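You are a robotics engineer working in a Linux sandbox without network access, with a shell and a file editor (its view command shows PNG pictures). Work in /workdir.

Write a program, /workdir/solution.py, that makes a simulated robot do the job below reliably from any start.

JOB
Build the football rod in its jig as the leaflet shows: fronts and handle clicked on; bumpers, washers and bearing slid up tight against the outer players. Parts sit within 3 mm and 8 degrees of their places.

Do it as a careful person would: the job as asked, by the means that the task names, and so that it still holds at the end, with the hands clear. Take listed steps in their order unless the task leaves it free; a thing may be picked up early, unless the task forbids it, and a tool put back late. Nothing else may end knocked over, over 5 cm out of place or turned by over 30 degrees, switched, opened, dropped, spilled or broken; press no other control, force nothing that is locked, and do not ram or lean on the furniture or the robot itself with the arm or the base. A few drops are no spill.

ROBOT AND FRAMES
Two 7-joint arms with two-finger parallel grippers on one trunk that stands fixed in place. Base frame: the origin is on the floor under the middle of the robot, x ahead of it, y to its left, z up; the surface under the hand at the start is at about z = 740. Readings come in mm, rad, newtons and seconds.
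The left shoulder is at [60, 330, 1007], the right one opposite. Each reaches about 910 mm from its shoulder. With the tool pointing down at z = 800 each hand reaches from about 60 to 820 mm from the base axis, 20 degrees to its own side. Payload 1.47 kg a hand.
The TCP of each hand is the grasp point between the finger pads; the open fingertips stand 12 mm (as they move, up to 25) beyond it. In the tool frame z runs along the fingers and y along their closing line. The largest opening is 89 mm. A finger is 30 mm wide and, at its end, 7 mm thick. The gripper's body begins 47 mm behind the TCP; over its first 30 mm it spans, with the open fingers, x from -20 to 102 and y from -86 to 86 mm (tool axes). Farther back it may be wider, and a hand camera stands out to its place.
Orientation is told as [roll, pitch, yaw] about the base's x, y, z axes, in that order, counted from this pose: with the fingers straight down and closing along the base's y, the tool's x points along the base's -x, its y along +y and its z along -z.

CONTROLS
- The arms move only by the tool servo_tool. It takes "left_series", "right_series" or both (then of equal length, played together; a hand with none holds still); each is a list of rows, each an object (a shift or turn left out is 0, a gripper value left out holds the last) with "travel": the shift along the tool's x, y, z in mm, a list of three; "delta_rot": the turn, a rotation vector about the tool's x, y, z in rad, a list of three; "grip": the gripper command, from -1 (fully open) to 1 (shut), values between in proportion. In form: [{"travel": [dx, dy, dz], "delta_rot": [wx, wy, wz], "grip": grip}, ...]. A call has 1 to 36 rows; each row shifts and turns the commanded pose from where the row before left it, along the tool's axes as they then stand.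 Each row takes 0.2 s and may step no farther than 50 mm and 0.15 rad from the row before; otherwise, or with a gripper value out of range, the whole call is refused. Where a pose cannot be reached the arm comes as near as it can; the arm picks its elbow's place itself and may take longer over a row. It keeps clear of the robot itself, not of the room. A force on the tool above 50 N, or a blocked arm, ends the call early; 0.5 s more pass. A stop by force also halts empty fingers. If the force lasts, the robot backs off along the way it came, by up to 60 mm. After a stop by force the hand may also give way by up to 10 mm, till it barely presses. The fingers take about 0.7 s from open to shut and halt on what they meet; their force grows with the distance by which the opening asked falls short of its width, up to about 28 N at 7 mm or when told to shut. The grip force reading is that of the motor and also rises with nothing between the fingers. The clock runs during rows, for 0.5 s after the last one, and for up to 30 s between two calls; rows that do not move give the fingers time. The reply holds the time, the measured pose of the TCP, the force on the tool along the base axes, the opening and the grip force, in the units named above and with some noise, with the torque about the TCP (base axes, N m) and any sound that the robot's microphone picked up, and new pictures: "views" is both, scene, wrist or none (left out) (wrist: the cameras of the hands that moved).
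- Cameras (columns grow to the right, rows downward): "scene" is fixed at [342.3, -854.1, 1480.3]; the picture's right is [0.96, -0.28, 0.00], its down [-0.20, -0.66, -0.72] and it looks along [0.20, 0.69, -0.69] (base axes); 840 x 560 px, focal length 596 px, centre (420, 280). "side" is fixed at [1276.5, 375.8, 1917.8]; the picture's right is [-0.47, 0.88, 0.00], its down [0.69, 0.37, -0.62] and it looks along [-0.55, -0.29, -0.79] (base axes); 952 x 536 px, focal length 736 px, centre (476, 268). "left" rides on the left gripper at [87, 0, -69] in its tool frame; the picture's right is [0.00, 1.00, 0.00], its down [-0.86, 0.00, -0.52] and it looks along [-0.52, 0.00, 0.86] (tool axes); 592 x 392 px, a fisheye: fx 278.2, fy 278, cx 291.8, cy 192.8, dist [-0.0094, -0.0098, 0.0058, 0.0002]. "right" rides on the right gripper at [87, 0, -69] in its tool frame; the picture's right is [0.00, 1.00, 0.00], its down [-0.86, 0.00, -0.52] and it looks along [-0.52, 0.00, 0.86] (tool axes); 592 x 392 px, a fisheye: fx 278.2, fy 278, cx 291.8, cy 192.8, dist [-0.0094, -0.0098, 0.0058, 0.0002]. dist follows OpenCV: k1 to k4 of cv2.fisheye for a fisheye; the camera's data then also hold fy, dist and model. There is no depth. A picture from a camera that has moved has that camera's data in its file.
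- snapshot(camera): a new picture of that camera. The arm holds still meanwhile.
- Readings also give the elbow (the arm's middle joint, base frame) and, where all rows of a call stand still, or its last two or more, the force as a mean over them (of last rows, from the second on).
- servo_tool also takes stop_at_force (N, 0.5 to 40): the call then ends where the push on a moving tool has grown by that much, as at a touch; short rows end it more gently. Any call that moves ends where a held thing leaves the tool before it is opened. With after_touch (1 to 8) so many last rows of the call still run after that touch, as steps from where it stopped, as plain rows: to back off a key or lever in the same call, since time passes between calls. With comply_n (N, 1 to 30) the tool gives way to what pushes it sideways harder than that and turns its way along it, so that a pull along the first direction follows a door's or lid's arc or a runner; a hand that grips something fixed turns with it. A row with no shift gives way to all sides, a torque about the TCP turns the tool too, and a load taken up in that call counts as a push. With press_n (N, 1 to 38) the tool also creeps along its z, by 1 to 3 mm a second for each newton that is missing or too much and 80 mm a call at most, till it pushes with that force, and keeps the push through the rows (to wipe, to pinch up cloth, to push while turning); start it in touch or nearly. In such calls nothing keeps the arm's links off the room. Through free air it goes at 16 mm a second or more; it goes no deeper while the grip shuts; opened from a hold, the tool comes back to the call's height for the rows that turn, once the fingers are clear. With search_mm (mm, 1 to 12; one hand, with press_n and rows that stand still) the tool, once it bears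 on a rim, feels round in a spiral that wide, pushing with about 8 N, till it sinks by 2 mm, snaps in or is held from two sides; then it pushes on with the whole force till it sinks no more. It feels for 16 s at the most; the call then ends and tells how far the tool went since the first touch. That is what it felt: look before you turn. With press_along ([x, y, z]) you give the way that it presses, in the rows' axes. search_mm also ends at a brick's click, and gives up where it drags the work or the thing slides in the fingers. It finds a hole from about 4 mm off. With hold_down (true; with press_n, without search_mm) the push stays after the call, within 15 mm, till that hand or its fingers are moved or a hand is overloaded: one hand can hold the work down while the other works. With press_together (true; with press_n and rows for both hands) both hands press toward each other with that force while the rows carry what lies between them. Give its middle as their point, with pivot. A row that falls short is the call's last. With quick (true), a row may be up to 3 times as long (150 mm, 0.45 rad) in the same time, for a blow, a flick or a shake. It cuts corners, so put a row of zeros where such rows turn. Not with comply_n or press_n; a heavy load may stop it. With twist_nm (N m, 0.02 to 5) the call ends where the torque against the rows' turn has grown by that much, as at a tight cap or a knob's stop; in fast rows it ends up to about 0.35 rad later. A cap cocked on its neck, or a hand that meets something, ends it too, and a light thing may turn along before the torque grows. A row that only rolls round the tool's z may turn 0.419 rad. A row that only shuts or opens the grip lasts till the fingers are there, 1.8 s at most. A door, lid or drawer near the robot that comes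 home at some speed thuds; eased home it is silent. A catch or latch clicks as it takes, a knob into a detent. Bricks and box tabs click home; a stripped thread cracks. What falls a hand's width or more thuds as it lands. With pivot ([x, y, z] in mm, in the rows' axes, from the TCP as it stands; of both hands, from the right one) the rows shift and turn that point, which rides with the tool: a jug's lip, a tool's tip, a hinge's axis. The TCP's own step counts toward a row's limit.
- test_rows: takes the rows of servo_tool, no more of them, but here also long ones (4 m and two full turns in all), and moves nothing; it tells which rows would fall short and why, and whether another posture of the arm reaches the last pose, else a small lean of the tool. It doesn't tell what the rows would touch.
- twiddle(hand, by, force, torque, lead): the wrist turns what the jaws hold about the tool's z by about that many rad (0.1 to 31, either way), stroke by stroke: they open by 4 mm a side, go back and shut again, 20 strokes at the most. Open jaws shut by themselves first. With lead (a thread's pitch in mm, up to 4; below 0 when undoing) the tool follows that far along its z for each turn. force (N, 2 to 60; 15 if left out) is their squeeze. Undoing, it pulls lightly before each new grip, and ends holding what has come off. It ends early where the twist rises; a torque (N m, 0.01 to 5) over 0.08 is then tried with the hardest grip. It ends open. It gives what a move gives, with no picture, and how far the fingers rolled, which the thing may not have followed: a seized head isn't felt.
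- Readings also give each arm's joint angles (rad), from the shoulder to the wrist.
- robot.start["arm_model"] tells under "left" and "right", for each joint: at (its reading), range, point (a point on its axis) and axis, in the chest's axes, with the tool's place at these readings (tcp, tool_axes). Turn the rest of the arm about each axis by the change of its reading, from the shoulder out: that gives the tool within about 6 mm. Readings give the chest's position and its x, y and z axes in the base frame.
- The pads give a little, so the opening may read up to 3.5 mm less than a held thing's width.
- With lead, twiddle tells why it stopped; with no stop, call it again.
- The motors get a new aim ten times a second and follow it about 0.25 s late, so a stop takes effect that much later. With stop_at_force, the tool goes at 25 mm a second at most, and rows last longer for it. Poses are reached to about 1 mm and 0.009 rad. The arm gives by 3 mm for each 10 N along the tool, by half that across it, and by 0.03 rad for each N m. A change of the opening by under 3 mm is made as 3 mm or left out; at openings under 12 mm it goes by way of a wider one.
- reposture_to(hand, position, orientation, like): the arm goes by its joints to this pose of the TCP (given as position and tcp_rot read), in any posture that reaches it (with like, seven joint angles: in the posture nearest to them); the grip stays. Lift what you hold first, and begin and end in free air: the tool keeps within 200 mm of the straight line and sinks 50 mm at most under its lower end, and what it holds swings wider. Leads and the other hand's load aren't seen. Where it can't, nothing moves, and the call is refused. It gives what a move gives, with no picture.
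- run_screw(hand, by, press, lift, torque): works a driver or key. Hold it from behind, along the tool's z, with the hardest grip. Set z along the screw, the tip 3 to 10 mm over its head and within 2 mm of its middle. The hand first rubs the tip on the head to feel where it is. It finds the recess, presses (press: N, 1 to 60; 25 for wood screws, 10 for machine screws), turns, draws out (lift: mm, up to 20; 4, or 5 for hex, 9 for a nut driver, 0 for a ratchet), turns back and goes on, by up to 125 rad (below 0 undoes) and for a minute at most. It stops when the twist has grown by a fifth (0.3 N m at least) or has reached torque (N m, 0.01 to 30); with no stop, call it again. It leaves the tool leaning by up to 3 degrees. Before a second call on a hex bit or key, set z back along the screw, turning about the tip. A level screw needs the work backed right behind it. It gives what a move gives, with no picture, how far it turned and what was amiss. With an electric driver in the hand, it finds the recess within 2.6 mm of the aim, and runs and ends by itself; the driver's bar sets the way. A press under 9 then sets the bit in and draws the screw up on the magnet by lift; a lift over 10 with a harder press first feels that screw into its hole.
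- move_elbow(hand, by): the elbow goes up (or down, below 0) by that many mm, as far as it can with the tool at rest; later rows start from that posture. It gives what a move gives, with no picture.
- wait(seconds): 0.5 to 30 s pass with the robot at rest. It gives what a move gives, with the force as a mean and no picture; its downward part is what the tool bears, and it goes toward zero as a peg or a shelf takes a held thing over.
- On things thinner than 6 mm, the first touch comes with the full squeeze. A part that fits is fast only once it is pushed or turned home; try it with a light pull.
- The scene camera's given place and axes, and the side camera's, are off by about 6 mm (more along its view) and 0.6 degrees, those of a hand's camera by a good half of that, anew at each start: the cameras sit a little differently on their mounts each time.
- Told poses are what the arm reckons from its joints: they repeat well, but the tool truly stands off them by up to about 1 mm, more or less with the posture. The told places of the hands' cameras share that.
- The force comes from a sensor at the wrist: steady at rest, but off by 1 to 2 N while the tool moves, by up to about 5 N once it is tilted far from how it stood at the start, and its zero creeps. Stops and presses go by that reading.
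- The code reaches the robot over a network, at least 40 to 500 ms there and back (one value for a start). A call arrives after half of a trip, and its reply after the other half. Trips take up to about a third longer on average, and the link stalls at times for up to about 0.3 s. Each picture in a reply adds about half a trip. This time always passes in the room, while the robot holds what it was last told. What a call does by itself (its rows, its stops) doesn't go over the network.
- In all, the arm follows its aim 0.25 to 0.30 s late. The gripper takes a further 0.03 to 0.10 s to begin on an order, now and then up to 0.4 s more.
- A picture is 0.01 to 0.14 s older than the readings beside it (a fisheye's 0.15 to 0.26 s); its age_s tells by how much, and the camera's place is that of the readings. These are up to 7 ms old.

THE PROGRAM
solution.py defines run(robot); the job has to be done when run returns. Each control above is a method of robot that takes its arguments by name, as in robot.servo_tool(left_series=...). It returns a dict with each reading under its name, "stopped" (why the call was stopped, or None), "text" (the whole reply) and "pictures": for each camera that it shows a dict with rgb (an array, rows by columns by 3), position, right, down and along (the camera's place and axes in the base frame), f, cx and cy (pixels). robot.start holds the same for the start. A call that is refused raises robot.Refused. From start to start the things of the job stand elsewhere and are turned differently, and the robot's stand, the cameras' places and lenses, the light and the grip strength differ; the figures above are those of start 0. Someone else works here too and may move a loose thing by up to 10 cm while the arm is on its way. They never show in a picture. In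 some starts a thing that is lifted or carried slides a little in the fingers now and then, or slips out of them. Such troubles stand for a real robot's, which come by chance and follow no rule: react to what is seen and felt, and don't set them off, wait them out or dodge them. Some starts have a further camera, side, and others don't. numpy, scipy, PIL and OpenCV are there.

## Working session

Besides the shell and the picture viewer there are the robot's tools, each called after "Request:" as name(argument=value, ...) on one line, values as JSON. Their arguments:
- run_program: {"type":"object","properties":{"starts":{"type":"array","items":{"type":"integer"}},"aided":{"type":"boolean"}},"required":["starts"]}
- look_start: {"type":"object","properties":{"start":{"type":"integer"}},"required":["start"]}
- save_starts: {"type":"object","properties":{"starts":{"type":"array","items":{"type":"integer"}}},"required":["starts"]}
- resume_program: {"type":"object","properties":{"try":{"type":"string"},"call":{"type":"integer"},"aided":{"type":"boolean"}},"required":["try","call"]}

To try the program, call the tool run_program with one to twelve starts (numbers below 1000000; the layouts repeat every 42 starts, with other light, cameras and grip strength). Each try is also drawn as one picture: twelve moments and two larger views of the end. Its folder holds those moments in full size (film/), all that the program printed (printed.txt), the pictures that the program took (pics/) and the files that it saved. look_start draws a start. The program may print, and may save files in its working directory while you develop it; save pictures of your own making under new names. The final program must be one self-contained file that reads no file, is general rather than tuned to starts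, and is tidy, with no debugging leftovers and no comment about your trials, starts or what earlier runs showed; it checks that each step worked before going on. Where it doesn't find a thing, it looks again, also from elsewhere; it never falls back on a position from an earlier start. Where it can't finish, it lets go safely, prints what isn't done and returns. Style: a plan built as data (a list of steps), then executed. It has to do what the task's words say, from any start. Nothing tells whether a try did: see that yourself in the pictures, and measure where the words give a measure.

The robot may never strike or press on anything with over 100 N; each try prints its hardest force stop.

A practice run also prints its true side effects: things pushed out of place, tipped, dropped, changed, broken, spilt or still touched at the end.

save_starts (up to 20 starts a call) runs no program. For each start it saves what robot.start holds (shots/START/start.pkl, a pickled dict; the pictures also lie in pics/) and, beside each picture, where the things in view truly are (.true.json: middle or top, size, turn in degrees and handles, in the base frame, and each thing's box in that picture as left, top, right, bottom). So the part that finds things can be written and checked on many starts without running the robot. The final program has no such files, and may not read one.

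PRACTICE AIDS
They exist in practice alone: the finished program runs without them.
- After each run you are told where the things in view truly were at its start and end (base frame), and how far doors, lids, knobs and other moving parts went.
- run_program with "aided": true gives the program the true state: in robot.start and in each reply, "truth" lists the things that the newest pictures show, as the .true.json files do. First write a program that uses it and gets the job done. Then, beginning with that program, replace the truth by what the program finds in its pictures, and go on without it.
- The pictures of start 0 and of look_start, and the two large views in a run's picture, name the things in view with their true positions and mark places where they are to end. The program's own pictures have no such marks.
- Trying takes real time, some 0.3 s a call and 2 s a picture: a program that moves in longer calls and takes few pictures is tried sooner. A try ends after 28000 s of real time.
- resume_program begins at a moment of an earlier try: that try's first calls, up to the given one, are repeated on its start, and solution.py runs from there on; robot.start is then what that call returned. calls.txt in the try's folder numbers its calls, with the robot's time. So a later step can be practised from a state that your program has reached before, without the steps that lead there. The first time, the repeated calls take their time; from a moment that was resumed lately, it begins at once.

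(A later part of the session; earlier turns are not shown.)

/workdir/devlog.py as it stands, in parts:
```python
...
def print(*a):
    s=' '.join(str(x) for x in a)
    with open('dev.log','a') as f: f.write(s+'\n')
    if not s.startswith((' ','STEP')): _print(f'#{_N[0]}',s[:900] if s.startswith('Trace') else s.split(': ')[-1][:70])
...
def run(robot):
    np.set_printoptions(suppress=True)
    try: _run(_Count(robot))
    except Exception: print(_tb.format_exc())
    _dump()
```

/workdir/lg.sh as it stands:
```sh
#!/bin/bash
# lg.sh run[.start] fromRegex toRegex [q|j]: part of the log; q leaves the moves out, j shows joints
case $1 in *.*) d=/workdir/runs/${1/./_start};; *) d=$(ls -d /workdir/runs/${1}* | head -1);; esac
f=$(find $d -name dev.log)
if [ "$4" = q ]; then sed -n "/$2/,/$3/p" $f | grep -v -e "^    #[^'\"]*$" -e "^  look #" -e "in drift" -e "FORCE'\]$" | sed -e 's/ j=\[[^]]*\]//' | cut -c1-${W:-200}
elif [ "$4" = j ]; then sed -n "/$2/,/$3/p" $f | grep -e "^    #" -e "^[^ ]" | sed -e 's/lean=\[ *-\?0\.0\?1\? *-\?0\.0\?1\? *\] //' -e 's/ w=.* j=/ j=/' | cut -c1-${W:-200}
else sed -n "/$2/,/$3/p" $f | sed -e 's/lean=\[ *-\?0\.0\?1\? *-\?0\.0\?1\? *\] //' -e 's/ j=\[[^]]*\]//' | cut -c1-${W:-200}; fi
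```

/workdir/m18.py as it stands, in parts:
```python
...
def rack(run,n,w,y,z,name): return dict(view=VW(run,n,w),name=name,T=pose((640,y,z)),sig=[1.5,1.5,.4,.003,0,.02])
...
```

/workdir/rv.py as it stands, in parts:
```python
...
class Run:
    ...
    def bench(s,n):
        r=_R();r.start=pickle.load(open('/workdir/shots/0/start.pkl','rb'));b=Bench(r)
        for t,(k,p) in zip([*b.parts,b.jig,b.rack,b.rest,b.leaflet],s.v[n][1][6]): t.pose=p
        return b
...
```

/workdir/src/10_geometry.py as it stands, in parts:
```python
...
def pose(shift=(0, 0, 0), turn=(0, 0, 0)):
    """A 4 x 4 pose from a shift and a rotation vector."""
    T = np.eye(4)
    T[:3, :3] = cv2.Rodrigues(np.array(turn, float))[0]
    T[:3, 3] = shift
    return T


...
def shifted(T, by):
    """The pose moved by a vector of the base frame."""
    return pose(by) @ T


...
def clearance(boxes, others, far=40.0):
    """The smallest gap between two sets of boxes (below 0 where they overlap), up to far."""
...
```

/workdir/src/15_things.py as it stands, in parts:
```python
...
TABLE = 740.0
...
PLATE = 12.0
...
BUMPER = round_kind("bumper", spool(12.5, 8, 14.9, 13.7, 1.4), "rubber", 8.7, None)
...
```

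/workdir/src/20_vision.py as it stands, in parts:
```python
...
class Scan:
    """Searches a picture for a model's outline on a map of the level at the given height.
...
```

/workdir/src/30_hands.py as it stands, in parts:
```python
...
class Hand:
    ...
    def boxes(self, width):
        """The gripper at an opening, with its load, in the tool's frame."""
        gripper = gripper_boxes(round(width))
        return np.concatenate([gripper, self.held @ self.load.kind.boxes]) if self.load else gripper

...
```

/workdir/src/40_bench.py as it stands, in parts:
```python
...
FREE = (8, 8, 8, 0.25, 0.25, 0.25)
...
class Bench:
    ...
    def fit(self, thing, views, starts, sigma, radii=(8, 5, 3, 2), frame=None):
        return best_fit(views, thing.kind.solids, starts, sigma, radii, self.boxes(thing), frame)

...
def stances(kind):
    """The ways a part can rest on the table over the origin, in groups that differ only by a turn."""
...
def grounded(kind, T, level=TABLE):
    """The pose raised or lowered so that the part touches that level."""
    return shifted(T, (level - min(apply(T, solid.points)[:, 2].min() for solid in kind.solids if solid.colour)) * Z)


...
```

```bash
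cd /workdir && W=190 ./lg.sh 036.141 "STEP 16" "STEP 17" | grep -v "^  look #" | head -70
```

```text
STEP 16 slide the right washer on after call 405 t=765 cpu=1
  relay: False (12s)
    #406 782s r n=20  p=[555.0 -371.2 803.3] yaw=3.11 lean=[-0.03 -0.84] w=0.0 g=21.9 F=[-0.1 0.6 0.4] 
    #407 785s r n=6 saf p=[587.8 -371.9 773.6] yaw=3.11 lean=[-0.03 -0.84] w=0.0 g=22.0 F=[-2.0 0.6 -0.2] 
    #408 786s r n=1  p=[588.2 -372.4 773.0] yaw=3.11 lean=[-0.02 -0.85] w=0.0 g=21.9 F=[-2.0 1.3 -0.5] 
    #409 786s r n=1  p=[588.2 -372.6 773.7] yaw=3.11 lean=[-0.02 -0.85] w=0.0 g=21.9 F=[-1.3 0.9 -1.8] 
    #410 789s r n=9 saf p=[588.9 -372.3 767.1] yaw=3.11 lean=[-0.02 -0.85] w=0.0 g=21.4 F=[0.0 0.5 0.6] ['stopped in row 9 (right hand): FORCE']
    #411 793s r n=15 saf p=[506.3 -370.3 767.0] yaw=3.11 lean=[-0.03 -0.85] w=0.0 g=21.9 F=[1.5 1.0 3.7] 
    #412 794s r n=4  p=[470.8 -368.8 802.3] yaw=3.11 lean=[-0.02 -0.85] w=0.0 g=21.7 F=[-0.3 0.7 0.2] 
    #413 797s r n=9  p=[526.9 -370.4 916.2] yaw=3.14 w=60.0 g=0.2 F=[-0.1 -0.1 -0.7] 
  candidates: [[517.0, -370.0, 742.0], [523.0, -370.0, 752.0], [523.0, -369.0, 756.0]] (2s)
    #415 800s r n=3  p=[488.4 -370.7 833.0] yaw=3.14 w=60.0 g=0.1 F=[0.0 0.2 -0.2] 
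    #417 804s r n=15  p=[517.7 -341.6 832.8] yaw=1.56 w=60.0 g=0.0 F=[0.1 0.5 -0.5] 
  fit rack in examine a=0.00/0 d=[0. 0. 0.] [0. 0. 0.] at [692.9  49.4 740. ] 
  fit rest in examine a=0.69/32 d=[ 5.7 -0.2  0. ] [-0.  0.  1.] at [780.3  43.8 740. ] 
  examine: washer at [ 517.4 -370.   742.1] x[ 1.   -0.01  0.  ] y[ 0. -0. -1.]  (3s)
  rake: True (5s)
  plan_grasp: right washer [ 517. -370.] cost 3.12 tool [  0. -26.  -4.] [ 1.3 -0.   0. ] yaw -1.6 open 46.0
    #419 817s r n=36  p=[510.0 -366.7 846.4] yaw=-0.38 lean=[-0.07 -0.25] w=46.0 g=0.1 F=[-0.1 0.6 -0.3] 
    #420 818s r n=2  p=[509.9 -367.9 812.5] yaw=-0.26 lean=[-0.07 -0.26] w=46.0 g=0.1 F=[0.0 0.3 0.0] 
  fit washer in refit a=0.88/90 d=[-1.2 -0.1 -0.1] [0.  0.  0.1] at [ 516.2 -370.1  742. ] 
  fit washer in refit a=0.91/90 d=[-1.2 -0.1 -0.1] [0.  0.  0.1] at [ 516.2 -370.1  742. ] 
    #422 819s r n=1  p=[509.1 -368.4 806.8] yaw=-0.26 lean=[-0.07 -0.26] w=46.0 g=0.0 F=[0.3 -0.2 0.1] 
    #423 820s r n=1  p=[509.4 -368.2 806.6] yaw=-0.26 lean=[-0.07 -0.26] w=46.0 g=0.0 F=[-0.1 0.6 -0.1] 
    #424 823s r n=6 saf p=[521.0 -372.0 766.2] yaw=-0.26 lean=[-0.07 -0.26] w=46.0 g=0.1 F=[0.1 0.2 0.3] ['stopped in row 6 (right hand): FORCE']
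    #425 824s r n=1  p=[521.4 -371.0 767.7] yaw=-0.26 lean=[-0.07 -0.26] w=31.9 g=27.6 F=[0.5 1.7 3.3] 
    #426 832s r n=36  p=[594.7 -443.8 791.2] yaw=-1.57 lean=[ 1.3  -0.01] w=31.9 g=28.0 F=[-0.1 0.7 -1.4] 
  look_at_load: in tool [10.9  0.8 23.3] washer at [ 595.6 -418.4  795.4] x[ 1.   -0.01  0.  ] y[0.01 1.   0.  ]  (1s)
  fit rod in fit_rod a=0.98/152 d=[ 2.8  0.1 -0.2] [-0.  -0.   0.2] at [597.4 -25.1 796.3] 
  fit rod in fit_rod a=0.97/151 d=[ 0.4  0.1 -0.2] [-0.  -0.   0.2] at [597.4 -25.  796.3] 
    #428 835s r n=1  p=[596.8 -426.3 792.4] yaw=-1.56 lean=[1.3  0.01] w=31.9 g=27.8 F=[0.2 0.4 -1.0] 
    #429 836s r n=1  p=[596.9 -425.9 792.7] yaw=-1.56 lean=[1.3  0.01] w=31.9 g=27.7 F=[0.0 0.6 -1.2] 
    #430 836s r n=1  p=[597.9 -426.9 791.3] yaw=-1.56 lean=[1.3  0.01] w=31.9 g=27.6 F=[0.0 0.7 -1.3] 
    #431 837s r n=1  p=[598.1 -426.7 792.6] yaw=-1.56 lean=[1.3  0.01] w=31.9 g=28.0 F=[0.0 0.6 -1.4] 
    #432 839s r n=7 saf p=[597.1 -413.3 791.9] yaw=-1.56 lean=[1.3  0.01] w=31.9 g=27.7 F=[-0.2 0.3 -2.0] 
    #433 840s r n=2  p=[597.6 -411.0 791.5] yaw=-1.56 lean=[1.3  0.01] w=31.9 g=28.3 F=[-0.1 0.6 -1.5] 
    #434 842s r n=3 saf p=[597.3 -405.2 791.9] yaw=-1.57 lean=[ 1.3 -0. ] w=31.9 g=27.4 F=[-0.3 0.7 -2.8] 
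    #435 844s r n=8 saf p=[597.1 -390.0 792.2] yaw=-1.56 lean=[1.3  0.01] w=31.9 g=27.5 F=[-0.1 0.5 -3.0] 
    #436 846s r n=8 saf p=[597.5 -367.4 791.9] yaw=-1.57 lean=[ 1.3  -0.01] w=31.9 g=27.9 F=[0.0 0.5 -1.3] 
    #437 847s r n=1  p=[597.6 -367.4 791.9] yaw=-1.57 lean=[ 1.3  -0.01] w=40.7 g=0.0 F=[0.0 0.6 -1.3] 
    #438 848s r n=3  p=[597.4 -410.6 803.7] yaw=-1.57 lean=[ 1.3  -0.01] w=40.7 g=0.0 F=[-0.1 0.7 -1.1] 
    #439 850s r n=4  p=[597.0 -411.3 979.7] yaw=-1.57 lean=[ 1.3  -0.01] w=40.7 g=0.0 F=[0.0 0.5 -1.3] 
    #440 swing right p=[ 560. -342.  980.]
    #441 855s r n=3  p=[558.8 -342.3 868.4] yaw=3.14 w=60.0 g=0.1 F=[0.1 0.6 -0.2] 
  fit jig in drift a=0.89/28 d=[ 0.1 -0.3 -0.1] [ 0.  0. -0.] at [582.2  85.1 740.3] 
  gap_of: 197.1 
    #443 859s r n=14  p=[594.8 -361.9 857.7] yaw=-1.57 w=20.9 g=0.1 F=[0.0 0.4 -0.3] 
  fit rod in fit_rod a=0.82/125 d=[ 2.1  0.  -0.1] [ 0.  -0.   0.1] at [597.  -25.1 796.4] 
  fit rod in fit_rod a=0.82/125 d=[-0.3  0.  -0.1] [0.  0.  0.1] at [597.  -25.1 796.4] 
    #445 860s r n=1  p=[597.0 -362.0 841.9] yaw=-1.58 w=20.9 g=0.0 F=[0.4 0.2 -0.4] 
    #446 861s r n=1  p=[596.5 -361.9 841.5] yaw=-1.58 w=20.9 g=0.1 F=[0.1 0.3 -0.3] 
    #447 862s r n=1  p=[598.0 -361.5 842.8] yaw=-1.57 w=20.9 g=0.1 F=[-0.3 0.2 -0.3] 
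    #448 863s r n=1  p=[597.9 -361.5 842.8] yaw=-1.57 w=20.9 g=0.1 F=[-0.2 0.3 -0.4] 
    #449 864s r n=5 saf p=[597.1 -362.0 814.4] yaw=-1.57 w=20.9 g=0.1 F=[-0.2 0.2 -0.3] 
    #450 866s r n=2  p=[597.3 -358.4 814.2] yaw=-1.57 w=20.9 g=0.2 F=[-0.1 0.2 -0.1] 
    #451 867s r n=5 saf p=[597.6 -349.8 814.4] yaw=-1.57 w=20.9 g=0.0 F=[-0.2 0.2 -0.3] 
    #452 870s r n=8 saf p=[597.4 -328.1 814.6] yaw=-1.58 w=20.9 g=0.1 F=[0.1 0.1 -0.2] 
    #453 872s r n=8 saf p=[597.7 -283.7 814.1] yaw=-1.57 w=20.9 g=0.0 F=[0.2 0.1 -0.4] 
    #454 874s r n=8 saf p=[597.8 -238.2 813.9] yaw=-1.57 w=20.9 g=0.0 F=[0.1 0.2 -0.2] 
    #455 877s r n=8 saf p=[597.4 -193.5 814.6] yaw=-1.57 w=20.9 g=0.1 F=[-0.1 0.2 -0.3] 
    #456 879s r n=8 saf p=[597.0 -164.1 814.3] yaw=-1.57 w=20.9 g=0.0 F=[0.1 0.0 -0.2] 
    #457 880s r n=2  p=[597.8 -162.2 814.7] yaw=-1.57 w=20.9 g=0.0 F=[0.2 0.0 -0.5] 
    #458 881s r n=3 saf p=[598.1 -160.2 814.8] yaw=-1.57 w=20.9 g=0.1 F=[-0.4 -3.7 0.5] 
    #459 883s r n=3 saf p=[598.1 -160.0 814.8] yaw=-1.58 w=20.9 g=0.8 F=[-0.8 -8.4 1.5] 
    #460 884s r n=2  p=[597.9 -160.1 814.8] yaw=-1.57 w=20.9 g=0.5 F=[0.5 -4.5 0.3] 
    #461 885s r n=2  p=[597.7 -160.4 814.9] yaw=-1.57 w=20.9 g=0.4 F=[1.1 -2.1 -0.5] 
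    #462 886s r n=1  p=[597.1 -161.2 814.7] yaw=-1.57 w=20.9 g=0.1 F=[0.2 0.0 -0.4] 
    #463 887s r n=1  p=[597.4 -161.3 814.7] yaw=-1.57 w=41.4 g=0.1 F=[-0.2 0.4 -0.3] 
    #464 889s r n=4  p=[596.9 -164.5 860.1] yaw=-1.57 w=41.4 g=0.1 F=[0.1 0.3 -0.5] 
    #465 892s r n=14  p=[559.2 -143.3 869.3] yaw=3.14 w=59.7 g=0.0 F=[-0.1 0.2 -0.3] 
```

```bash
cd /workdir && W=190 ./lg.sh 035.127 "STEP 13" "STEP 15" q | head -70
```

```text
STEP 13 slide the left bumper on after call 214 t=406 cpu=50
  plan_grasp: left bumper [645.  97.] cost 0.28 tool [ 0. -6. 18.] [ 0. -0.  0.] yaw -1.6 open 44.0
  plan_grasp: left bumper [646.  32.] cost 0.29 tool [ 0. -6. 18.] [ 0. -0.  0.] yaw -1.6 open 44.0
  fit bumper in refit a=0.92/75 d=[ 0.8 -1.5 -0. ] [ 0.  -0.  -1.2] at [645.8  95.9 763. ] 
  fit bumper in refit a=0.91/75 d=[ 0.8 -1.5  0. ] [-0.  -0.  -1.2] at [645.8  95.9 763. ] 
  look_at_load: in tool [ 5.8 -0.3 18. ] bumper at [545.8 279.8 794.9] x[-1.  0. -0.] y[-0. -1.  0.]  (2s)
  fit rod in fit_rod a=0.84/58 d=[ 0.8 -1.   0.1] [-0. -0.  0.] at [ 546.5 -126.1  796.2] 
  fit rod in fit_rod a=0.84/58 d=[ 0.8 -1.   0.1] [-0. -0.  0.] at [ 546.5 -126.1  796.2] 
  gap_of: -0.2 
STEP 14 slide the right bumper on after call 244 t=454 cpu=53
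  plan_grasp: right bumper [646.  32.] cost 0.31 tool [ 0. -6. 18.] [ 0. -0.  0.] yaw -1.6 open 44.0
  fit bumper in refit a=0.88/73 d=[0.7 0.6 0. ] [0.  0.  0.3] at [647.  33. 763.] 
  fit bumper in refit a=0.86/73 d=[0.7 0.6 0. ] [ 0.  -0.   0.3] at [647.  33. 763.] 
    #254 476s r n=36  p=[725.6 -216.1 794.2] yaw=-1.54 lean=[ 0. -0.] w=27.2 g=0.0 F=[-0.2 0.3 0.0] ['stopped in row 27 (right hand): the held thing left the tool']
  candidates: [[731.0, -154.0, 760.0], [776.0, -62.0, 751.0], [725.0, -155.0, 752.0]] (2s)
  fit rack in examine a=0.67/404 d=[ 0.3  0.6 -0. ] [ 0.  -0.  -0.2] at [648.1 -42.  740. ] 
  fit rest in examine a=0.57/876 d=[ 1.   0.2 -0. ] [ 0.  -0.  -0.2] at [739.6 -94.  740. ] 
  examine: False (3s)
  fit rack in examine a=0.72/415 d=[-5.4  0.1 -0. ] [ 0.  -0.  -0.3] at [648.4 -42.4 740. ] 
  fit rest in examine a=0.44/873 d=[-4.8 -0.2 -0. ] [-0.  -0.  -0.1] at [739.8 -94.4 740. ] 
  examine: False (3s)
  fit rack in examine a=0.70/407 d=[-5.7  0.5  0. ] [ 0.  -0.  -0.2] at [648.1 -42.  740. ] 
  fit rest in examine a=0.59/737 d=[ 0.9 -0.1 -0. ] [ 0.  -0.  -0.1] at [739.5 -94.3 740. ] 
  examine: False (2s)
  candidates: [[727.0, -157.0, 756.0], [726.0, -158.0, 752.0], [726.0, -159.0, 759.0]] (1s)
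  candidates: [[728.0, -155.0, 755.0], [727.0, -156.0, 758.0], [727.0, -154.0, 753.0]] (1s)
  candidates: [[621.0, -82.0, 759.0]] (2s)
  fit rack in examine a=0.48/624 d=[ 0.1 -0.  -0. ] [-0.  -0.  -0.1] at [647.9 -42.6 740. ] 
  fit rest in examine a=0.73/353 d=[ 0.5 -0.  -0. ] [-0.   0.  -0.1] at [739.1 -94.2 740. ] 
  examine: False (4s)
  candidates: [[733.0, -165.0, 755.0], [730.0, -163.0, 757.0], [732.0, -168.0, 752.0]] (2s)
  candidates: [[658.0, -398.0, 754.0]] (1s)
  fit rack in examine a=0.78/79 d=[-0.1  0.  -0. ] [0. 0. 0.] at [647.7 -42.5 740. ] 
  fit rest in examine a=0.65/158 d=[ 0.8 -0.2 -0. ] [ 0.   0.  -0.3] at [739.3 -94.4 740. ] 
  examine: False (2s)
  candidates: [] (1s)
  candidates: [] (1s)
  candidates: [] (1s)
  candidates: [] (1s)
  candidates: [] (2s)
  candidates: [] (2s)
  candidates: [[506.0, 197.0, 755.0]] (2s)
  fit rack in examine a=0.34/53 d=[ 1.1 -0.   0. ] [ 0.   0.  -0.1] at [648.9 -42.6 740. ] 
  fit rest in examine a=0.16/17 d=[2. 0. 0.] [ 0.   0.  -0.4] at [734.5 -94.1 740. ] 
  examine: False (3s)
  candidates: [] (1s)
  candidates: [] (1s)
  candidates: [] (1s)
  candidates: [] (1s)
slide the right bumper on: a bumper is nowhere to be seen
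  candidates: [[469.0, -672.0, 756.0], [466.0, -677.0, 758.0], [367.0, -703.0, 753.0]] (1s)
  fit rack in examine a=0.00/0 d=[0. 0. 0.] [0. 0. 0.] at [635.8 -42.8 740. ] 
  fit rest in examine a=0.12/3 d=[-0.5  0.  -0. ] [ 0.   0.  -0.1] at [738.  -94.2 740. ] 
  examine: False (2s)
  fit rack in examine a=0.28/17 d=[-0.5 -0.  -0. ] [ 0.  -0.   0.1] at [647.3 -42.6 740. ] 
  fit rest in examine a=0.86/29 d=[-3.6 -0.2 -0. ] [ 0.   0.  -0.7] at [741.  -94.5 740. ] 
  examine: False (3s)
  candidates: [[407.0, -676.0, 754.0], [441.0, -675.0, 759.0]] (1s)
  fit rack in examine a=0.00/0 d=[0. 0. 0.] [0. 0. 0.] at [635.8 -42.8 740. ] 
  fit rest in examine a=0.28/7 d=[-0.3 -0.  -0. ] [ 0.  -0.  -0.1] at [738.3 -94.3 740. ] 
  examine: False (2s)
  fit rack in examine a=0.00/0 d=[0. 0. 0.] [0. 0. 0.] at [635.8 -42.8 740. ] 
  fit rest in examine a=0.24/6 d=[ 0.8 -0.  -0. ] [0.  0.  0.2] at [733.4 -94.2 740. ] 
  examine: False (2s)
  candidates: [] (1s)
  candidates: [[769.0, -330.0, 754.0]] (1s)
  fit rack in examine a=0.78/129 d=[-0.2  0.3  0. ] [-0.  -0.   0.1] at [647.6 -42.3 740. ] 
  fit rest in examine a=0.63/459 d=[-4.6  0.1 -0. ] [ 0.  -0.  -0.3] at [740.  -94.1 740. ] 
  examine: False (2s)
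  candidates: [] (1s)
```

```bash
cd /workdir && W=190 ./lg.sh 035.127 "STEP 14" "STEP 15" q | grep -v -e "fit rack" -e "fit rest" -e "candidates: \[\]" | tail -22; echo; grep -n "not on the rod" runs/035_start136/dev.log; n=$(grep -n "not on the rod" runs/035_start136/dev.log | head -1 | cut -d: -f1); sed -n "$((n-42)),$((n+3))p" runs/035_start136/dev.log | sed -e 's/ j=\[[^]]*\]//' | grep -v -e "fit rack" -e "fit rest" | cut -c1-190
```

```text
  examine: False (3s)
slide the right bumper on: a bumper is nowhere to be seen
  candidates: [[469.0, -672.0, 756.0], [466.0, -677.0, 758.0], [367.0, -703.0, 753.0]] (1s)
  examine: False (2s)
  examine: False (3s)
  candidates: [[407.0, -676.0, 754.0], [441.0, -675.0, 759.0]] (1s)
  examine: False (2s)
  examine: False (2s)
  candidates: [[769.0, -330.0, 754.0]] (1s)
  examine: False (2s)
  candidates: [[622.0, -87.0, 759.0]] (1s)
  examine: False (4s)
  candidates: [[728.0, -157.0, 758.0], [729.0, -156.0, 756.0], [728.0, -156.0, 753.0]] (1s)
  examine: bumper at [ 726.  -159.   762.8] x[1.   0.01 0.04] y[-0.01  1.   -0.  ]  (3s)
  plan_grasp: right bumper [ 726. -159.] cost 0.31 tool [ 0. -6. 18.] [ 0. -0.  0.] yaw -1.6 open 44.0
  fit bumper in refit a=0.88/74 d=[-0.1  0.5 -0. ] [ 0.   0.  -0.5] at [ 726.  -158.5  762.8] 
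  fit bumper in refit a=0.88/74 d=[-0.1  0.5 -0. ] [ 0.   0.  -0.4] at [ 726.  -158.4  762.8] 
  look_at_load: in tool [ 6.4  0.5 17.3] bumper at [ 545.  -529.   794.8] x[ 1. -0. -0.] y[ 0.  1. -0.]  (1s)
  fit rod in fit_rod a=0.88/184 d=[ 0.8  0.  -0.2] [0. 0. 0.] at [ 546.4 -125.1  795.9] 
  fit rod in fit_rod a=0.87/185 d=[ 0.8  0.  -0.2] [0. 0. 0.] at [ 546.4 -125.1  796. ] 
  gap_of: 0.5 
STEP 15 slide the left washer on after call 438 t=899 cpu=124

453:slide the left bumper on: the bumper is not on the rod
    #261 531s l n=6 saf p=[644.9 110.7 780.4] yaw=1.55 lean=[ 0. -0.] w=44.0 g=0.0 F=[-0.1 0.0 -0.3] 
    #262 532s l n=1  p=[644.6 110.9 780.0] yaw=1.55 lean=[ 0. -0.] w=28.9 g=3.8 F=[-0.1 -0.1 -0.4] 
    #263 538s l n=27  p=[545.2 284.8 812.7] yaw=1.56 lean=[ 0. -0.] w=28.9 g=3.7 F=[0.0 -0.1 -0.7] 
  look #264 left by look_at_load/g w=28.9
  look_at_load: in tool [ 5.7 -0.1 17.1] bumper at [545.3 279.1 795.6] x[-1.  0. -0.] y[-0. -1.  0.]  (2s)
  fit rod in fit_rod a=0.82/61 d=[ 0.5 -0.4  0.1] [-0.  0. -0.] at [ 545.4 -126.1  796.2] 
  fit rod in fit_rod a=0.82/61 d=[ 0.5 -0.4  0.1] [-0.  0. -0.] at [ 545.4 -126.1  796.2] 
    #265 541s l n=1  p=[545.8 266.1 813.8] yaw=1.56 lean=[ 0. -0.] w=27.4 g=0.1 F=[-0.1 0.0 -0.6] 
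    #266 542s l n=1  p=[545.7 265.9 813.7] yaw=1.56 lean=[ 0. -0.] w=27.4 g=0.0 F=[-0.2 0.1 -0.6] ['stopped in row 1 (left hand): the held thing left the tool']
    #267 544s l n=7 saf p=[546.5 252.7 813.8] yaw=1.56 lean=[ 0. -0.] w=27.4 g=0.1 F=[-0.4 0.1 -0.3] 
    #268 545s l n=2  p=[546.4 250.3 813.1] yaw=1.56 lean=[ 0. -0.] w=27.4 g=0.1 F=[-0.2 0.0 -0.3] 
    #269 546s l n=4 saf p=[546.2 244.4 814.1] yaw=1.56 lean=[ 0. -0.] w=27.4 g=0.1 F=[-0.2 0.1 -0.4] 
    #270 548s l n=8 saf p=[545.9 229.7 813.8] yaw=1.56 lean=[0.01 0.  ] w=27.4 g=0.0 F=[-0.3 -0.2 -0.4] 
    #271 551s l n=8 saf p=[546.0 212.2 813.2] yaw=1.57 lean=[0. 0.] w=27.4 g=0.1 F=[-0.2 0.0 -0.3] 
    #272 552s l n=2  p=[546.1 210.0 813.0] yaw=1.57 lean=[0. 0.] w=27.4 g=0.0 F=[0.1 -0.1 -0.4] 
    #273 553s l n=1  p=[546.5 207.5 814.1] yaw=1.57 lean=[0. 0.] w=27.4 g=0.1 F=[-0.3 0.0 -0.4] 
    #274 554s l n=2  p=[546.3 205.2 813.0] yaw=1.56 lean=[0. 0.] w=27.4 g=0.0 F=[-0.3 0.1 -0.2] 
    #275 555s l n=3 saf p=[545.7 201.5 813.9] yaw=1.56 lean=[0.01 0.  ] w=27.4 g=0.6 F=[0.4 1.6 0.1] 
    #276 556s l n=1  p=[545.8 201.3 813.8] yaw=1.57 lean=[ 0.01 -0.  ] w=26.6 g=0.1 F=[-0.6 3.7 0.5] 
    #277 557s l n=1  p=[545.9 201.2 813.8] yaw=1.57 lean=[ 0. -0.] w=26.6 g=0.1 F=[-1.9 5.7 1.2] 
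    #278 558s l n=2  p=[545.9 201.3 813.8] yaw=1.57 lean=[ 0. -0.] w=26.6 g=0.1 F=[-1.1 3.1 0.6] 
    #279 559s l n=1  p=[545.9 201.5 813.8] yaw=1.56 lean=[ 0. -0.] w=27.4 g=0.1 F=[-0.1 1.5 -0.1] 
    #280 560s l n=1  p=[545.2 201.7 813.5] yaw=1.56 lean=[ 0. -0.] w=35.5 g=0.1 F=[-2.1 1.0 -0.7] 
    #281 561s l n=3  p=[545.7 201.4 858.3] yaw=1.56 lean=[ 0. -0.] w=35.9 g=0.1 F=[-0.1 -0.2 -0.7] 
    #282 564s l n=14  p=[509.6 196.3 867.8] yaw=-3.14 lean=[-0.  0.] w=59.9 g=0.1 F=[-0.1 -0.3 -0.3] 
  look #283 left by look_at/gap_of w=59.9
  fit jig in drift a=0.97/156 d=[-0.2 -0.2  0.5] [ 0. -0. -0.] at [531.4 -15.4 740.7] 
  fit jig in drift a=0.97/156 d=[-0.2 -0.2  0.5] [ 0. -0. -0.] at [531.4 -15.4 740.7] 
    #284 571s l n=25  p=[582.1 195.8 867.6] yaw=0.00 lean=[-0.  0.] w=59.9 g=0.0 F=[-0.3 -0.1 -0.3] 
  look #285 left by look_at/gap_of w=59.9
  fit jig in drift a=0.95/96 d=[-0.1  0.1  0.3] [ 0. -0.  0.] at [531.5 -15.1 740.5] 
  fit jig in drift a=0.95/96 d=[-0.1  0.1  0.3] [ 0. -0.  0.] at [531.5 -15.1 740.5] 
    #286 578s l n=25  p=[546.7 195.7 915.0] yaw=-3.14 lean=[-0.  0.] w=59.9 g=0.1 F=[-0.1 -0.1 -0.7] 
  look #287 left by look_at/search w=59.9
  candidates: [[464.0, 240.0, 754.0], [511.0, 197.0, 753.0], [649.0, 43.0, 761.0]] (1s)
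    #288 581s l n=4  p=[434.5 240.5 844.6] yaw=3.14 lean=[-0.    0.01] w=59.9 g=0.0 F=[-0.3 -0.2 -0.3] 
  look #289 left by look_at/examine w=59.9
    #290 585s l n=15  p=[463.9 269.8 844.2] yaw=1.57 lean=[ 0. -0.] w=59.9 g=0.0 F=[0.0 -0.2 -0.3] 
  look #291 left by look_at/examine w=59.9
  examine: bumper at [464.5 238.9 754.8] x[ 0.98 -0.19 -0.02] y[ 0.19  0.98 -0.  ]  (4s)
slide the left bumper on: the bumper is not on the rod
    #292 593s l n=14  p=[509.2 170.0 904.9] yaw=-3.14 lean=[ 0.01 -0.  ] w=59.9 g=0.1 F=[-0.1 -0.2 -0.6] 
  look #293 left by look_at/keep_seated w=59.9
    #294 594s l n=2  p=[508.8 169.8 979.8] yaw=-3.14 lean=[ 0. -0.] w=59.9 g=0.1 F=[-0.4 -0.3 -0.6] 
```

```bash
cd /workdir && cat rv.py; grep -n "look #2[56]" runs/035_start127/dev.log | head
```

```text
"""views of a run by call number"""
from dv2 import *
from sb import crop
class _R: pass
class Run:
    def __init__(s,r):
        s.d=glob.glob(f'/workdir/runs/{r}_*' if '.' not in r else '/workdir/runs/'+r.replace('.','_start'))[0];s.p=pickle.load(open(glob.glob(s.d+'/**/dev.pkl',recursive=True)[0],'rb'))
        fs=sorted((f for f in glob.glob(s.d+'/pics/*.png') if not f.split('/')[-1].startswith('000')),key=lambda f:int(f.split('/')[-1].split('_')[0]))
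        s.v={v[0]:(f,v) for f,v in zip(fs[-len(s.p['views']):],s.p['views'])}
    def view(s,n):
        f,(n,name,w,tool,mount,bal,things,held)=s.v[n];v=View(load(f),bal,mount,tool@finger_boxes(w));v.tool=tool;v.held=held;v.file=f;return v
    def bench(s,n):
        r=_R();r.start=pickle.load(open('/workdir/shots/0/start.pkl','rb'));b=Bench(r)
        for t,(k,p) in zip([*b.parts,b.jig,b.rack,b.rest,b.leaflet],s.v[n][1][6]): t.pose=p
        return b
    def show(s,ns,cols=3,sc=1,gain=1.3): tile([cv2.putText(img(s.view(n),sc,gain),str(n),(5,16),0,.6,(255,255,0),1) for n in ns],cols)
if __name__=='__main__':
    import sys;Run(sys.argv[1]).show([int(a) for a in sys.argv[4:]],int(sys.argv[2]),float(sys.argv[3]))
34:  look #26 right by look_at/find_rack_and_rod w=88.8
378:  look #250 right by take/fetch w=44.0
386:  look #256 right by look_at/search w=60.0
389:  look #258 right by look_at/examine w=60.0
391:  look #260 right by look_at/examine w=60.0
396:  look #262 right by look_at/examine w=60.0
398:  look #264 right by look_at/examine w=60.0
403:  look #266 right by look_at/examine w=60.0
405:  look #268 right by look_at/examine w=60.0
```

```bash
cd /workdir && grep -n -B6 "examine: bumper" runs/035_start127/dev.log | grep look; python rv.py 035.127 2 1 256 258 260 262 && python - <<'EOF'
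from PIL import Image
print(Image.open('/workdir/tmp/a.png').size)
EOF
```

```text
593-  look #400 right by look_at/examine w=60.0
595-  look #402 right by look_at/examine w=60.0
(1190, 790)
```

View /workdir/tmp/a.png

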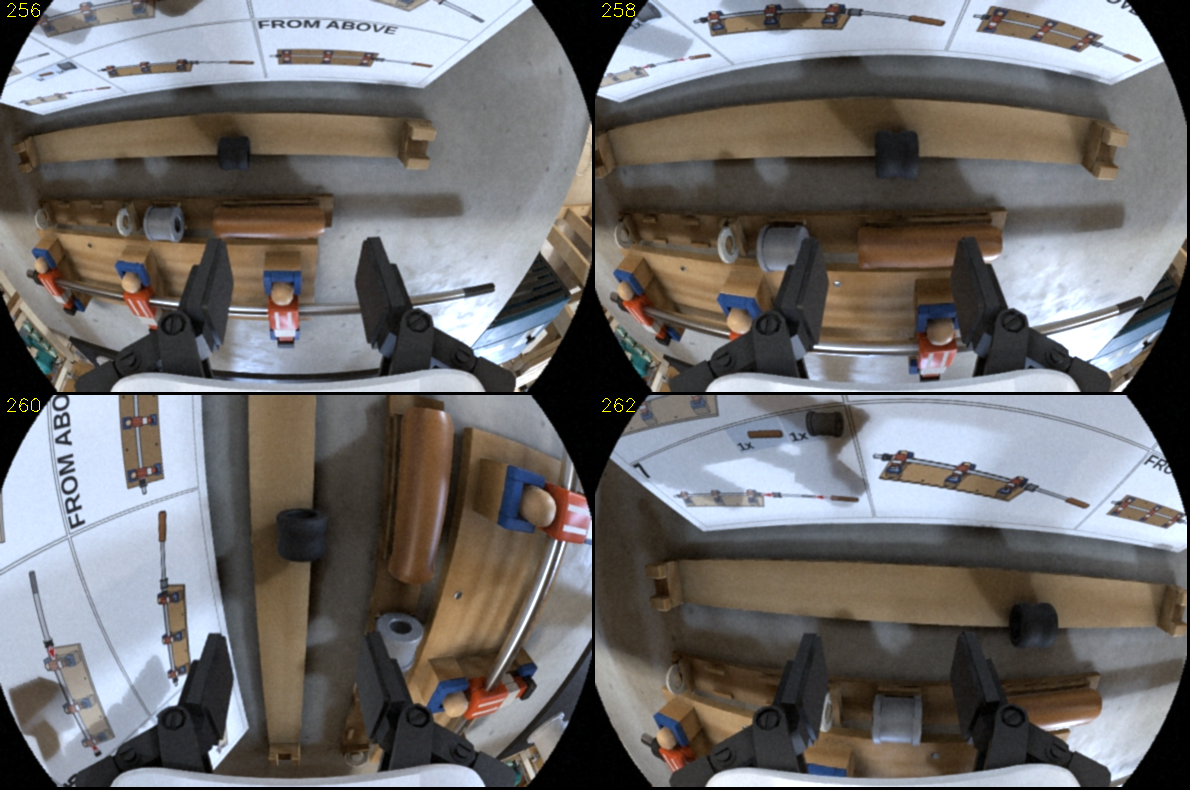

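```bash
cd /workdir && cat src/15_things.py && cat > m76.py <<'EOF'
from rv import *
r=Run('035.127');b=r.bench(260);views=[r.view(258),r.view(260)]
thing=[t for t in b.fittings if t.kind is BUMPER and t.pose is None][0]
guess=grounded(BUMPER,pose((731,-154,0)));guess[2,3]=760
kind,room=thing.kind,b.room(thing)
print('rest',b.rest.pose[:3,3],'rack',b.rack.pose[:3,3])
starts = [guess @ pose(turn=tilt * X) for tilt in (0, -0.7, 0.7)]
for rise, view in product((0, PLATE), views):
    masks = () if rise else b.boxes(thing, among=b.parts)
    scan = Scan(view, guess[:3, 3], (35, 35), TABLE + rise + 12, 60, masks)
    starts += [T for group in stances(kind) for _, T in scan.run(kind.solids, [shifted(T, rise * Z) for T in group])]
starts.append(pose((726,-159,763)))
fits=[b.fit(thing,views,T,FREE,(12,8,5,3,2,2)) for T in starts]
for f in sorted(fits,key=lambda f:-(f.all_round-20/max(f.count,1)))[:8]+fits[-1:]:
    print(f.pose[:3,3].round(1),f.pose[:3,1].round(2),round(f.agreement,2),round(f.all_round,2),f.count,round(clearance(f.pose@kind.boxes,room,7),1))
EOF
python m76.py
```

```text
# ---------------------------------------------------------------- the things of the job (mm)
# The jig's frame lies on the table under the middle nest: x toward the heads, y to the rod's short end.
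# A player's frame lies under its middle, x toward the head. Round things have their axis along y.

TABLE = 740.0
TABLE_EDGE = 195.0
PLATE = 12.0
BED = 42.0
RIM = 50.7
NESTS = (185.0, 0.0, -185.0)
HALF = 14.0
TORSO = 17.0
GROOVE = 13.6
ROD_RADIUS = 8.0
ROD_END = 370.0
ROD_SHIFT = -110.5
ROD_ON_REST = 32.0
SLEEVE = 60.0
RACK_FLOOR = 8.0


class Kind:
    """What a thing looks like (solids) and what room it takes (boxes)."""

    def __init__(self, name, solids, boxes, radius=None, half_length=None):
        self.name, self.solids, self.boxes = name, solids, np.array(boxes)
        self.radius, self.half_length = radius, half_length


def jig_kind():
    solids = [block((-78, 78), (-224, 224), (0, PLATE))]
    boxes = [box((-78, 78), (-224, 224), (0, PLATE))]
    for y in NESTS:
        for end, start in ((1, 38.3), (-1, 42.3)):
            walls = [((end * start, end * 68.7), (y + side * 11.8, y + side * 19.8), (BED, RIM)) for side in (-1, 1)]
            walls.append(((end * 60.6, end * 68.7), (y - 13, y + 13), (BED, RIM)))
            post = ((end * start, end * 68.7), (y - 19.8, y + 19.8), (0, BED))
            solids += [block(*wall, "blue") for wall in walls] + [block(*post)]
            boxes += [box(*piece) for piece in walls + [post]]
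        solids.append(block((-43, 39), (y - 14, y + 14), (0, BED)))
        boxes.append(box((-43, 39), (y - 14, y + 14), (0, BED)))
    return Kind("jig", solids, boxes)


def player_kind(name):
    """A back lies with its parting face up, a front with it down."""
    def height(h):
        return h if name == "front" else HALF - h

    pieces = [((-60, -45.9), 11.0, HALF, 2.5, "black"), ((-47.5, -26), 9.1, 8.6, 2.2, "orange"),
              ((-29.5, -8), 13.0, 13.0, 3.1, "white"), ((-9.6, 32.9), TORSO, HALF, 3.5, "orange")]
    solids = [pillow(xs, half, sorted((height(0), height(h))), r, colour) for xs, half, h, r, colour in pieces]
    boxes = [box(xs, (-half, half), (height(0), height(h))) for xs, half, h, _, _ in pieces]
    head = [(47.9 + 12 * np.cos(a) * np.cos(b), 11.8 * np.sin(a) * np.cos(b), height(1.2 + 12.8 * np.sin(b)))
            for a in np.arange(32) * np.pi / 16 for b in np.linspace(0, np.pi / 2, 7)]
    solids.append(Solid(np.array(head), "tan"))
    solids.append(block((32.8, 39), (-5.9, 5.9), (height(0), height(3)), None if name == "front" else "tan"))
    solids.append(block((GROOVE - 8, GROOVE + 8), (-17.6, 17.6), (height(-0.2), height(6))))
    boxes.append(box((33, 60), (-11.8, 11.8), (0, HALF)))
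    if name == "front":
        solids += [block((-5.2, 29.2), (side * 4.95, side * 9.05), (HALF - 1, HALF + 0.1), "white") for side in (-1, 1)]
    return Kind(name, solids, boxes)


def round_kind(name, profiles, colour, bore, bore_colour, open_ends=(-1, 1)):
    half = max(y for profile in profiles for y, _ in profile)
    radius = round(max(r for profile in profiles for _, r in profile))
    solids = [lathe(profile, colour) for profile in profiles]
    solids += [lathe([(end * half, bore), (end * (half + 0.1), bore)], bore_colour) for end in open_ends]
    return Kind(name, solids, round_boxes(radius, -half, half), radius, half)


def round_boxes(radius, start, end):
    wide, narrow = (-radius, radius), (-0.42 * radius, 0.42 * radius)
    return [pose(turn=(0, angle, 0)) @ box(wide, (start, end), narrow) for angle in np.arange(4) * np.pi / 4]


def spool(half, flange, radius, waist, chamfer):
    return [[(end * (half - flange), radius), (end * (half - chamfer), radius), (end * half, radius - chamfer)]
            for end in (-1, 1)] + [[(1 - half, waist), (half - 1, waist)]]


JIG = jig_kind()
BACK, FRONT = player_kind("back"), player_kind("front")
BUMPER = round_kind("bumper", spool(12.5, 8, 14.9, 13.7, 1.4), "rubber", 8.7, None)
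WASHER = round_kind("washer", [[(-2, 15.75), (2, 15.75)]], "pale", 9.1, "hole")
BEARING = round_kind("bearing", spool(16.5, 4.6, 18.7, 17.1, 0.5), "pale", 8.1, "hole")
HANDLE = round_kind("handle", [[(55, 14), (53, 16), (50, 16.2), (43, 15.3)],
                               [(46, 14.4), (20, 15.9), (-10, 15.9), (-38, 15.7), (-46, 15.1), (-52, 12.3), (-55, 4)]],
                    "brown", 7.9, "black", (1,))
ROD = Kind("rod", [lathe([(SLEEVE - ROD_END, 7.8), (ROD_END - 2.5, 7.8), (ROD_END, 6.2)], "metal"),
                   lathe([(2.5 - ROD_END, 8), (SLEEVE - ROD_END, 8)], "black"),
                   lathe([(-ROD_END, 6.2), (2.5 - ROD_END, 7.8)], "metal")],
           round_boxes(ROD_RADIUS, -ROD_END, ROD_END), ROD_RADIUS, ROD_END)
REST = Kind("rest", [block((-20, 20), (-250, 250), (0, 8), "wood")],
            [box((-20, 20), (-250, 250), (0, 8)), *(box((-20, 20), (y - 12, y + 12), (0, 33)) for y in (-230, 230))])
RACK = Kind("rack", [block((-20, 20), (-210, 210), (0, RACK_FLOOR), "wood")],
            [box((-20, 20), (-210, 210), (0, RACK_FLOOR)),
             *(box((-18, 18), (y - 7.5, y + 7.5), (0, 18)) for y in (190, 25)),
             *(box((-17, 17), (y - half, y + half), (0, 13.5))
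               for y, half in ((140, 12), (75, 12), (-30, 16), (-145, 52)))])
LEAFLET = Kind("leaflet", [],
               [pose((36, 0, 0), (0, 0.66, 0)) @ box((0, 40), (-240, 240), (z, z + 34)) for z in range(0, 340, 34)])
TABLE_BOX = box((0, 1200), (-900, 900), (TABLE - 100, TABLE))
RACK_SEATS = [(kind, pose((0, y, RACK_FLOOR + kind.radius)))
              for kind, y in ((WASHER, 190), (BUMPER, 140), (BUMPER, 75), (WASHER, 25), (BEARING, -30), (HANDLE, -145))]
ROD_IN_JIG = pose((GROOVE, ROD_SHIFT, BED + HALF))
HOLES = [y - ROD_SHIFT for y in NESTS]


def composite(parts):
    """The solids of several (kind, pose) as those of one thing."""
    return [Solid(apply(T, solid.points), solid.colour) for kind, T in parts for solid in kind.solids]


FULL_RACK = composite([(RACK, np.eye(4)), *RACK_SEATS])
ROD_WITH_REST = composite([(REST, pose((0, 0, -ROD_ON_REST))), (ROD, np.eye(4))])
SLEEVE_END = [lathe([(2.5 - SLEEVE / 2, 8), (SLEEVE / 2, 8)], "black"),
              lathe([(SLEEVE / 2, 7.8), (SLEEVE, 7.8)], "metal"), lathe([(SLEEVE, 7.8), (ROD_END, 7.8)])]
GLEAM = [lathe([(200, 6.5), (ROD_END - 1, 6.5)], "light"), lathe([(0, 7.8), (200, 7.8)])]
rest [738.57586864 -94.22295724 740.        ] rack [647.81110819 -42.55785129 740.        ]
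[ 725.8 -158.8  762.2] [-0.01  1.   -0.01] 0.77 0.76 133 -1.0
[ 725.8 -158.9  762.2] [ 0.01 -1.    0.01] 0.75 0.75 134 -1.0
[ 725.8 -158.8  762.2] [-0.01  1.   -0.  ] 0.74 0.75 132 -1.3
[ 725.9 -158.5  762. ] [0.01 1.   0.04] 0.72 0.73 123 -1.7
[ 725.4 -155.1  755.8] [ 0.01 -0.69 -0.72] 0.56 0.55 126 -11.7
[ 726.  -158.6  761.7] [-0.98 -0.12  0.13] 0.55 0.56 118 -3.4
[ 725.4 -155.1  755.9] [-0.02  0.7   0.71] 0.52 0.53 124 -11.6
[ 726.9 -155.2  756.3] [-0.04  0.65 -0.76] 0.48 0.49 118 -11.3
[ 725.8 -158.8  762.2] [-0.01  1.   -0.01] 0.77 0.76 133 -1.0
```

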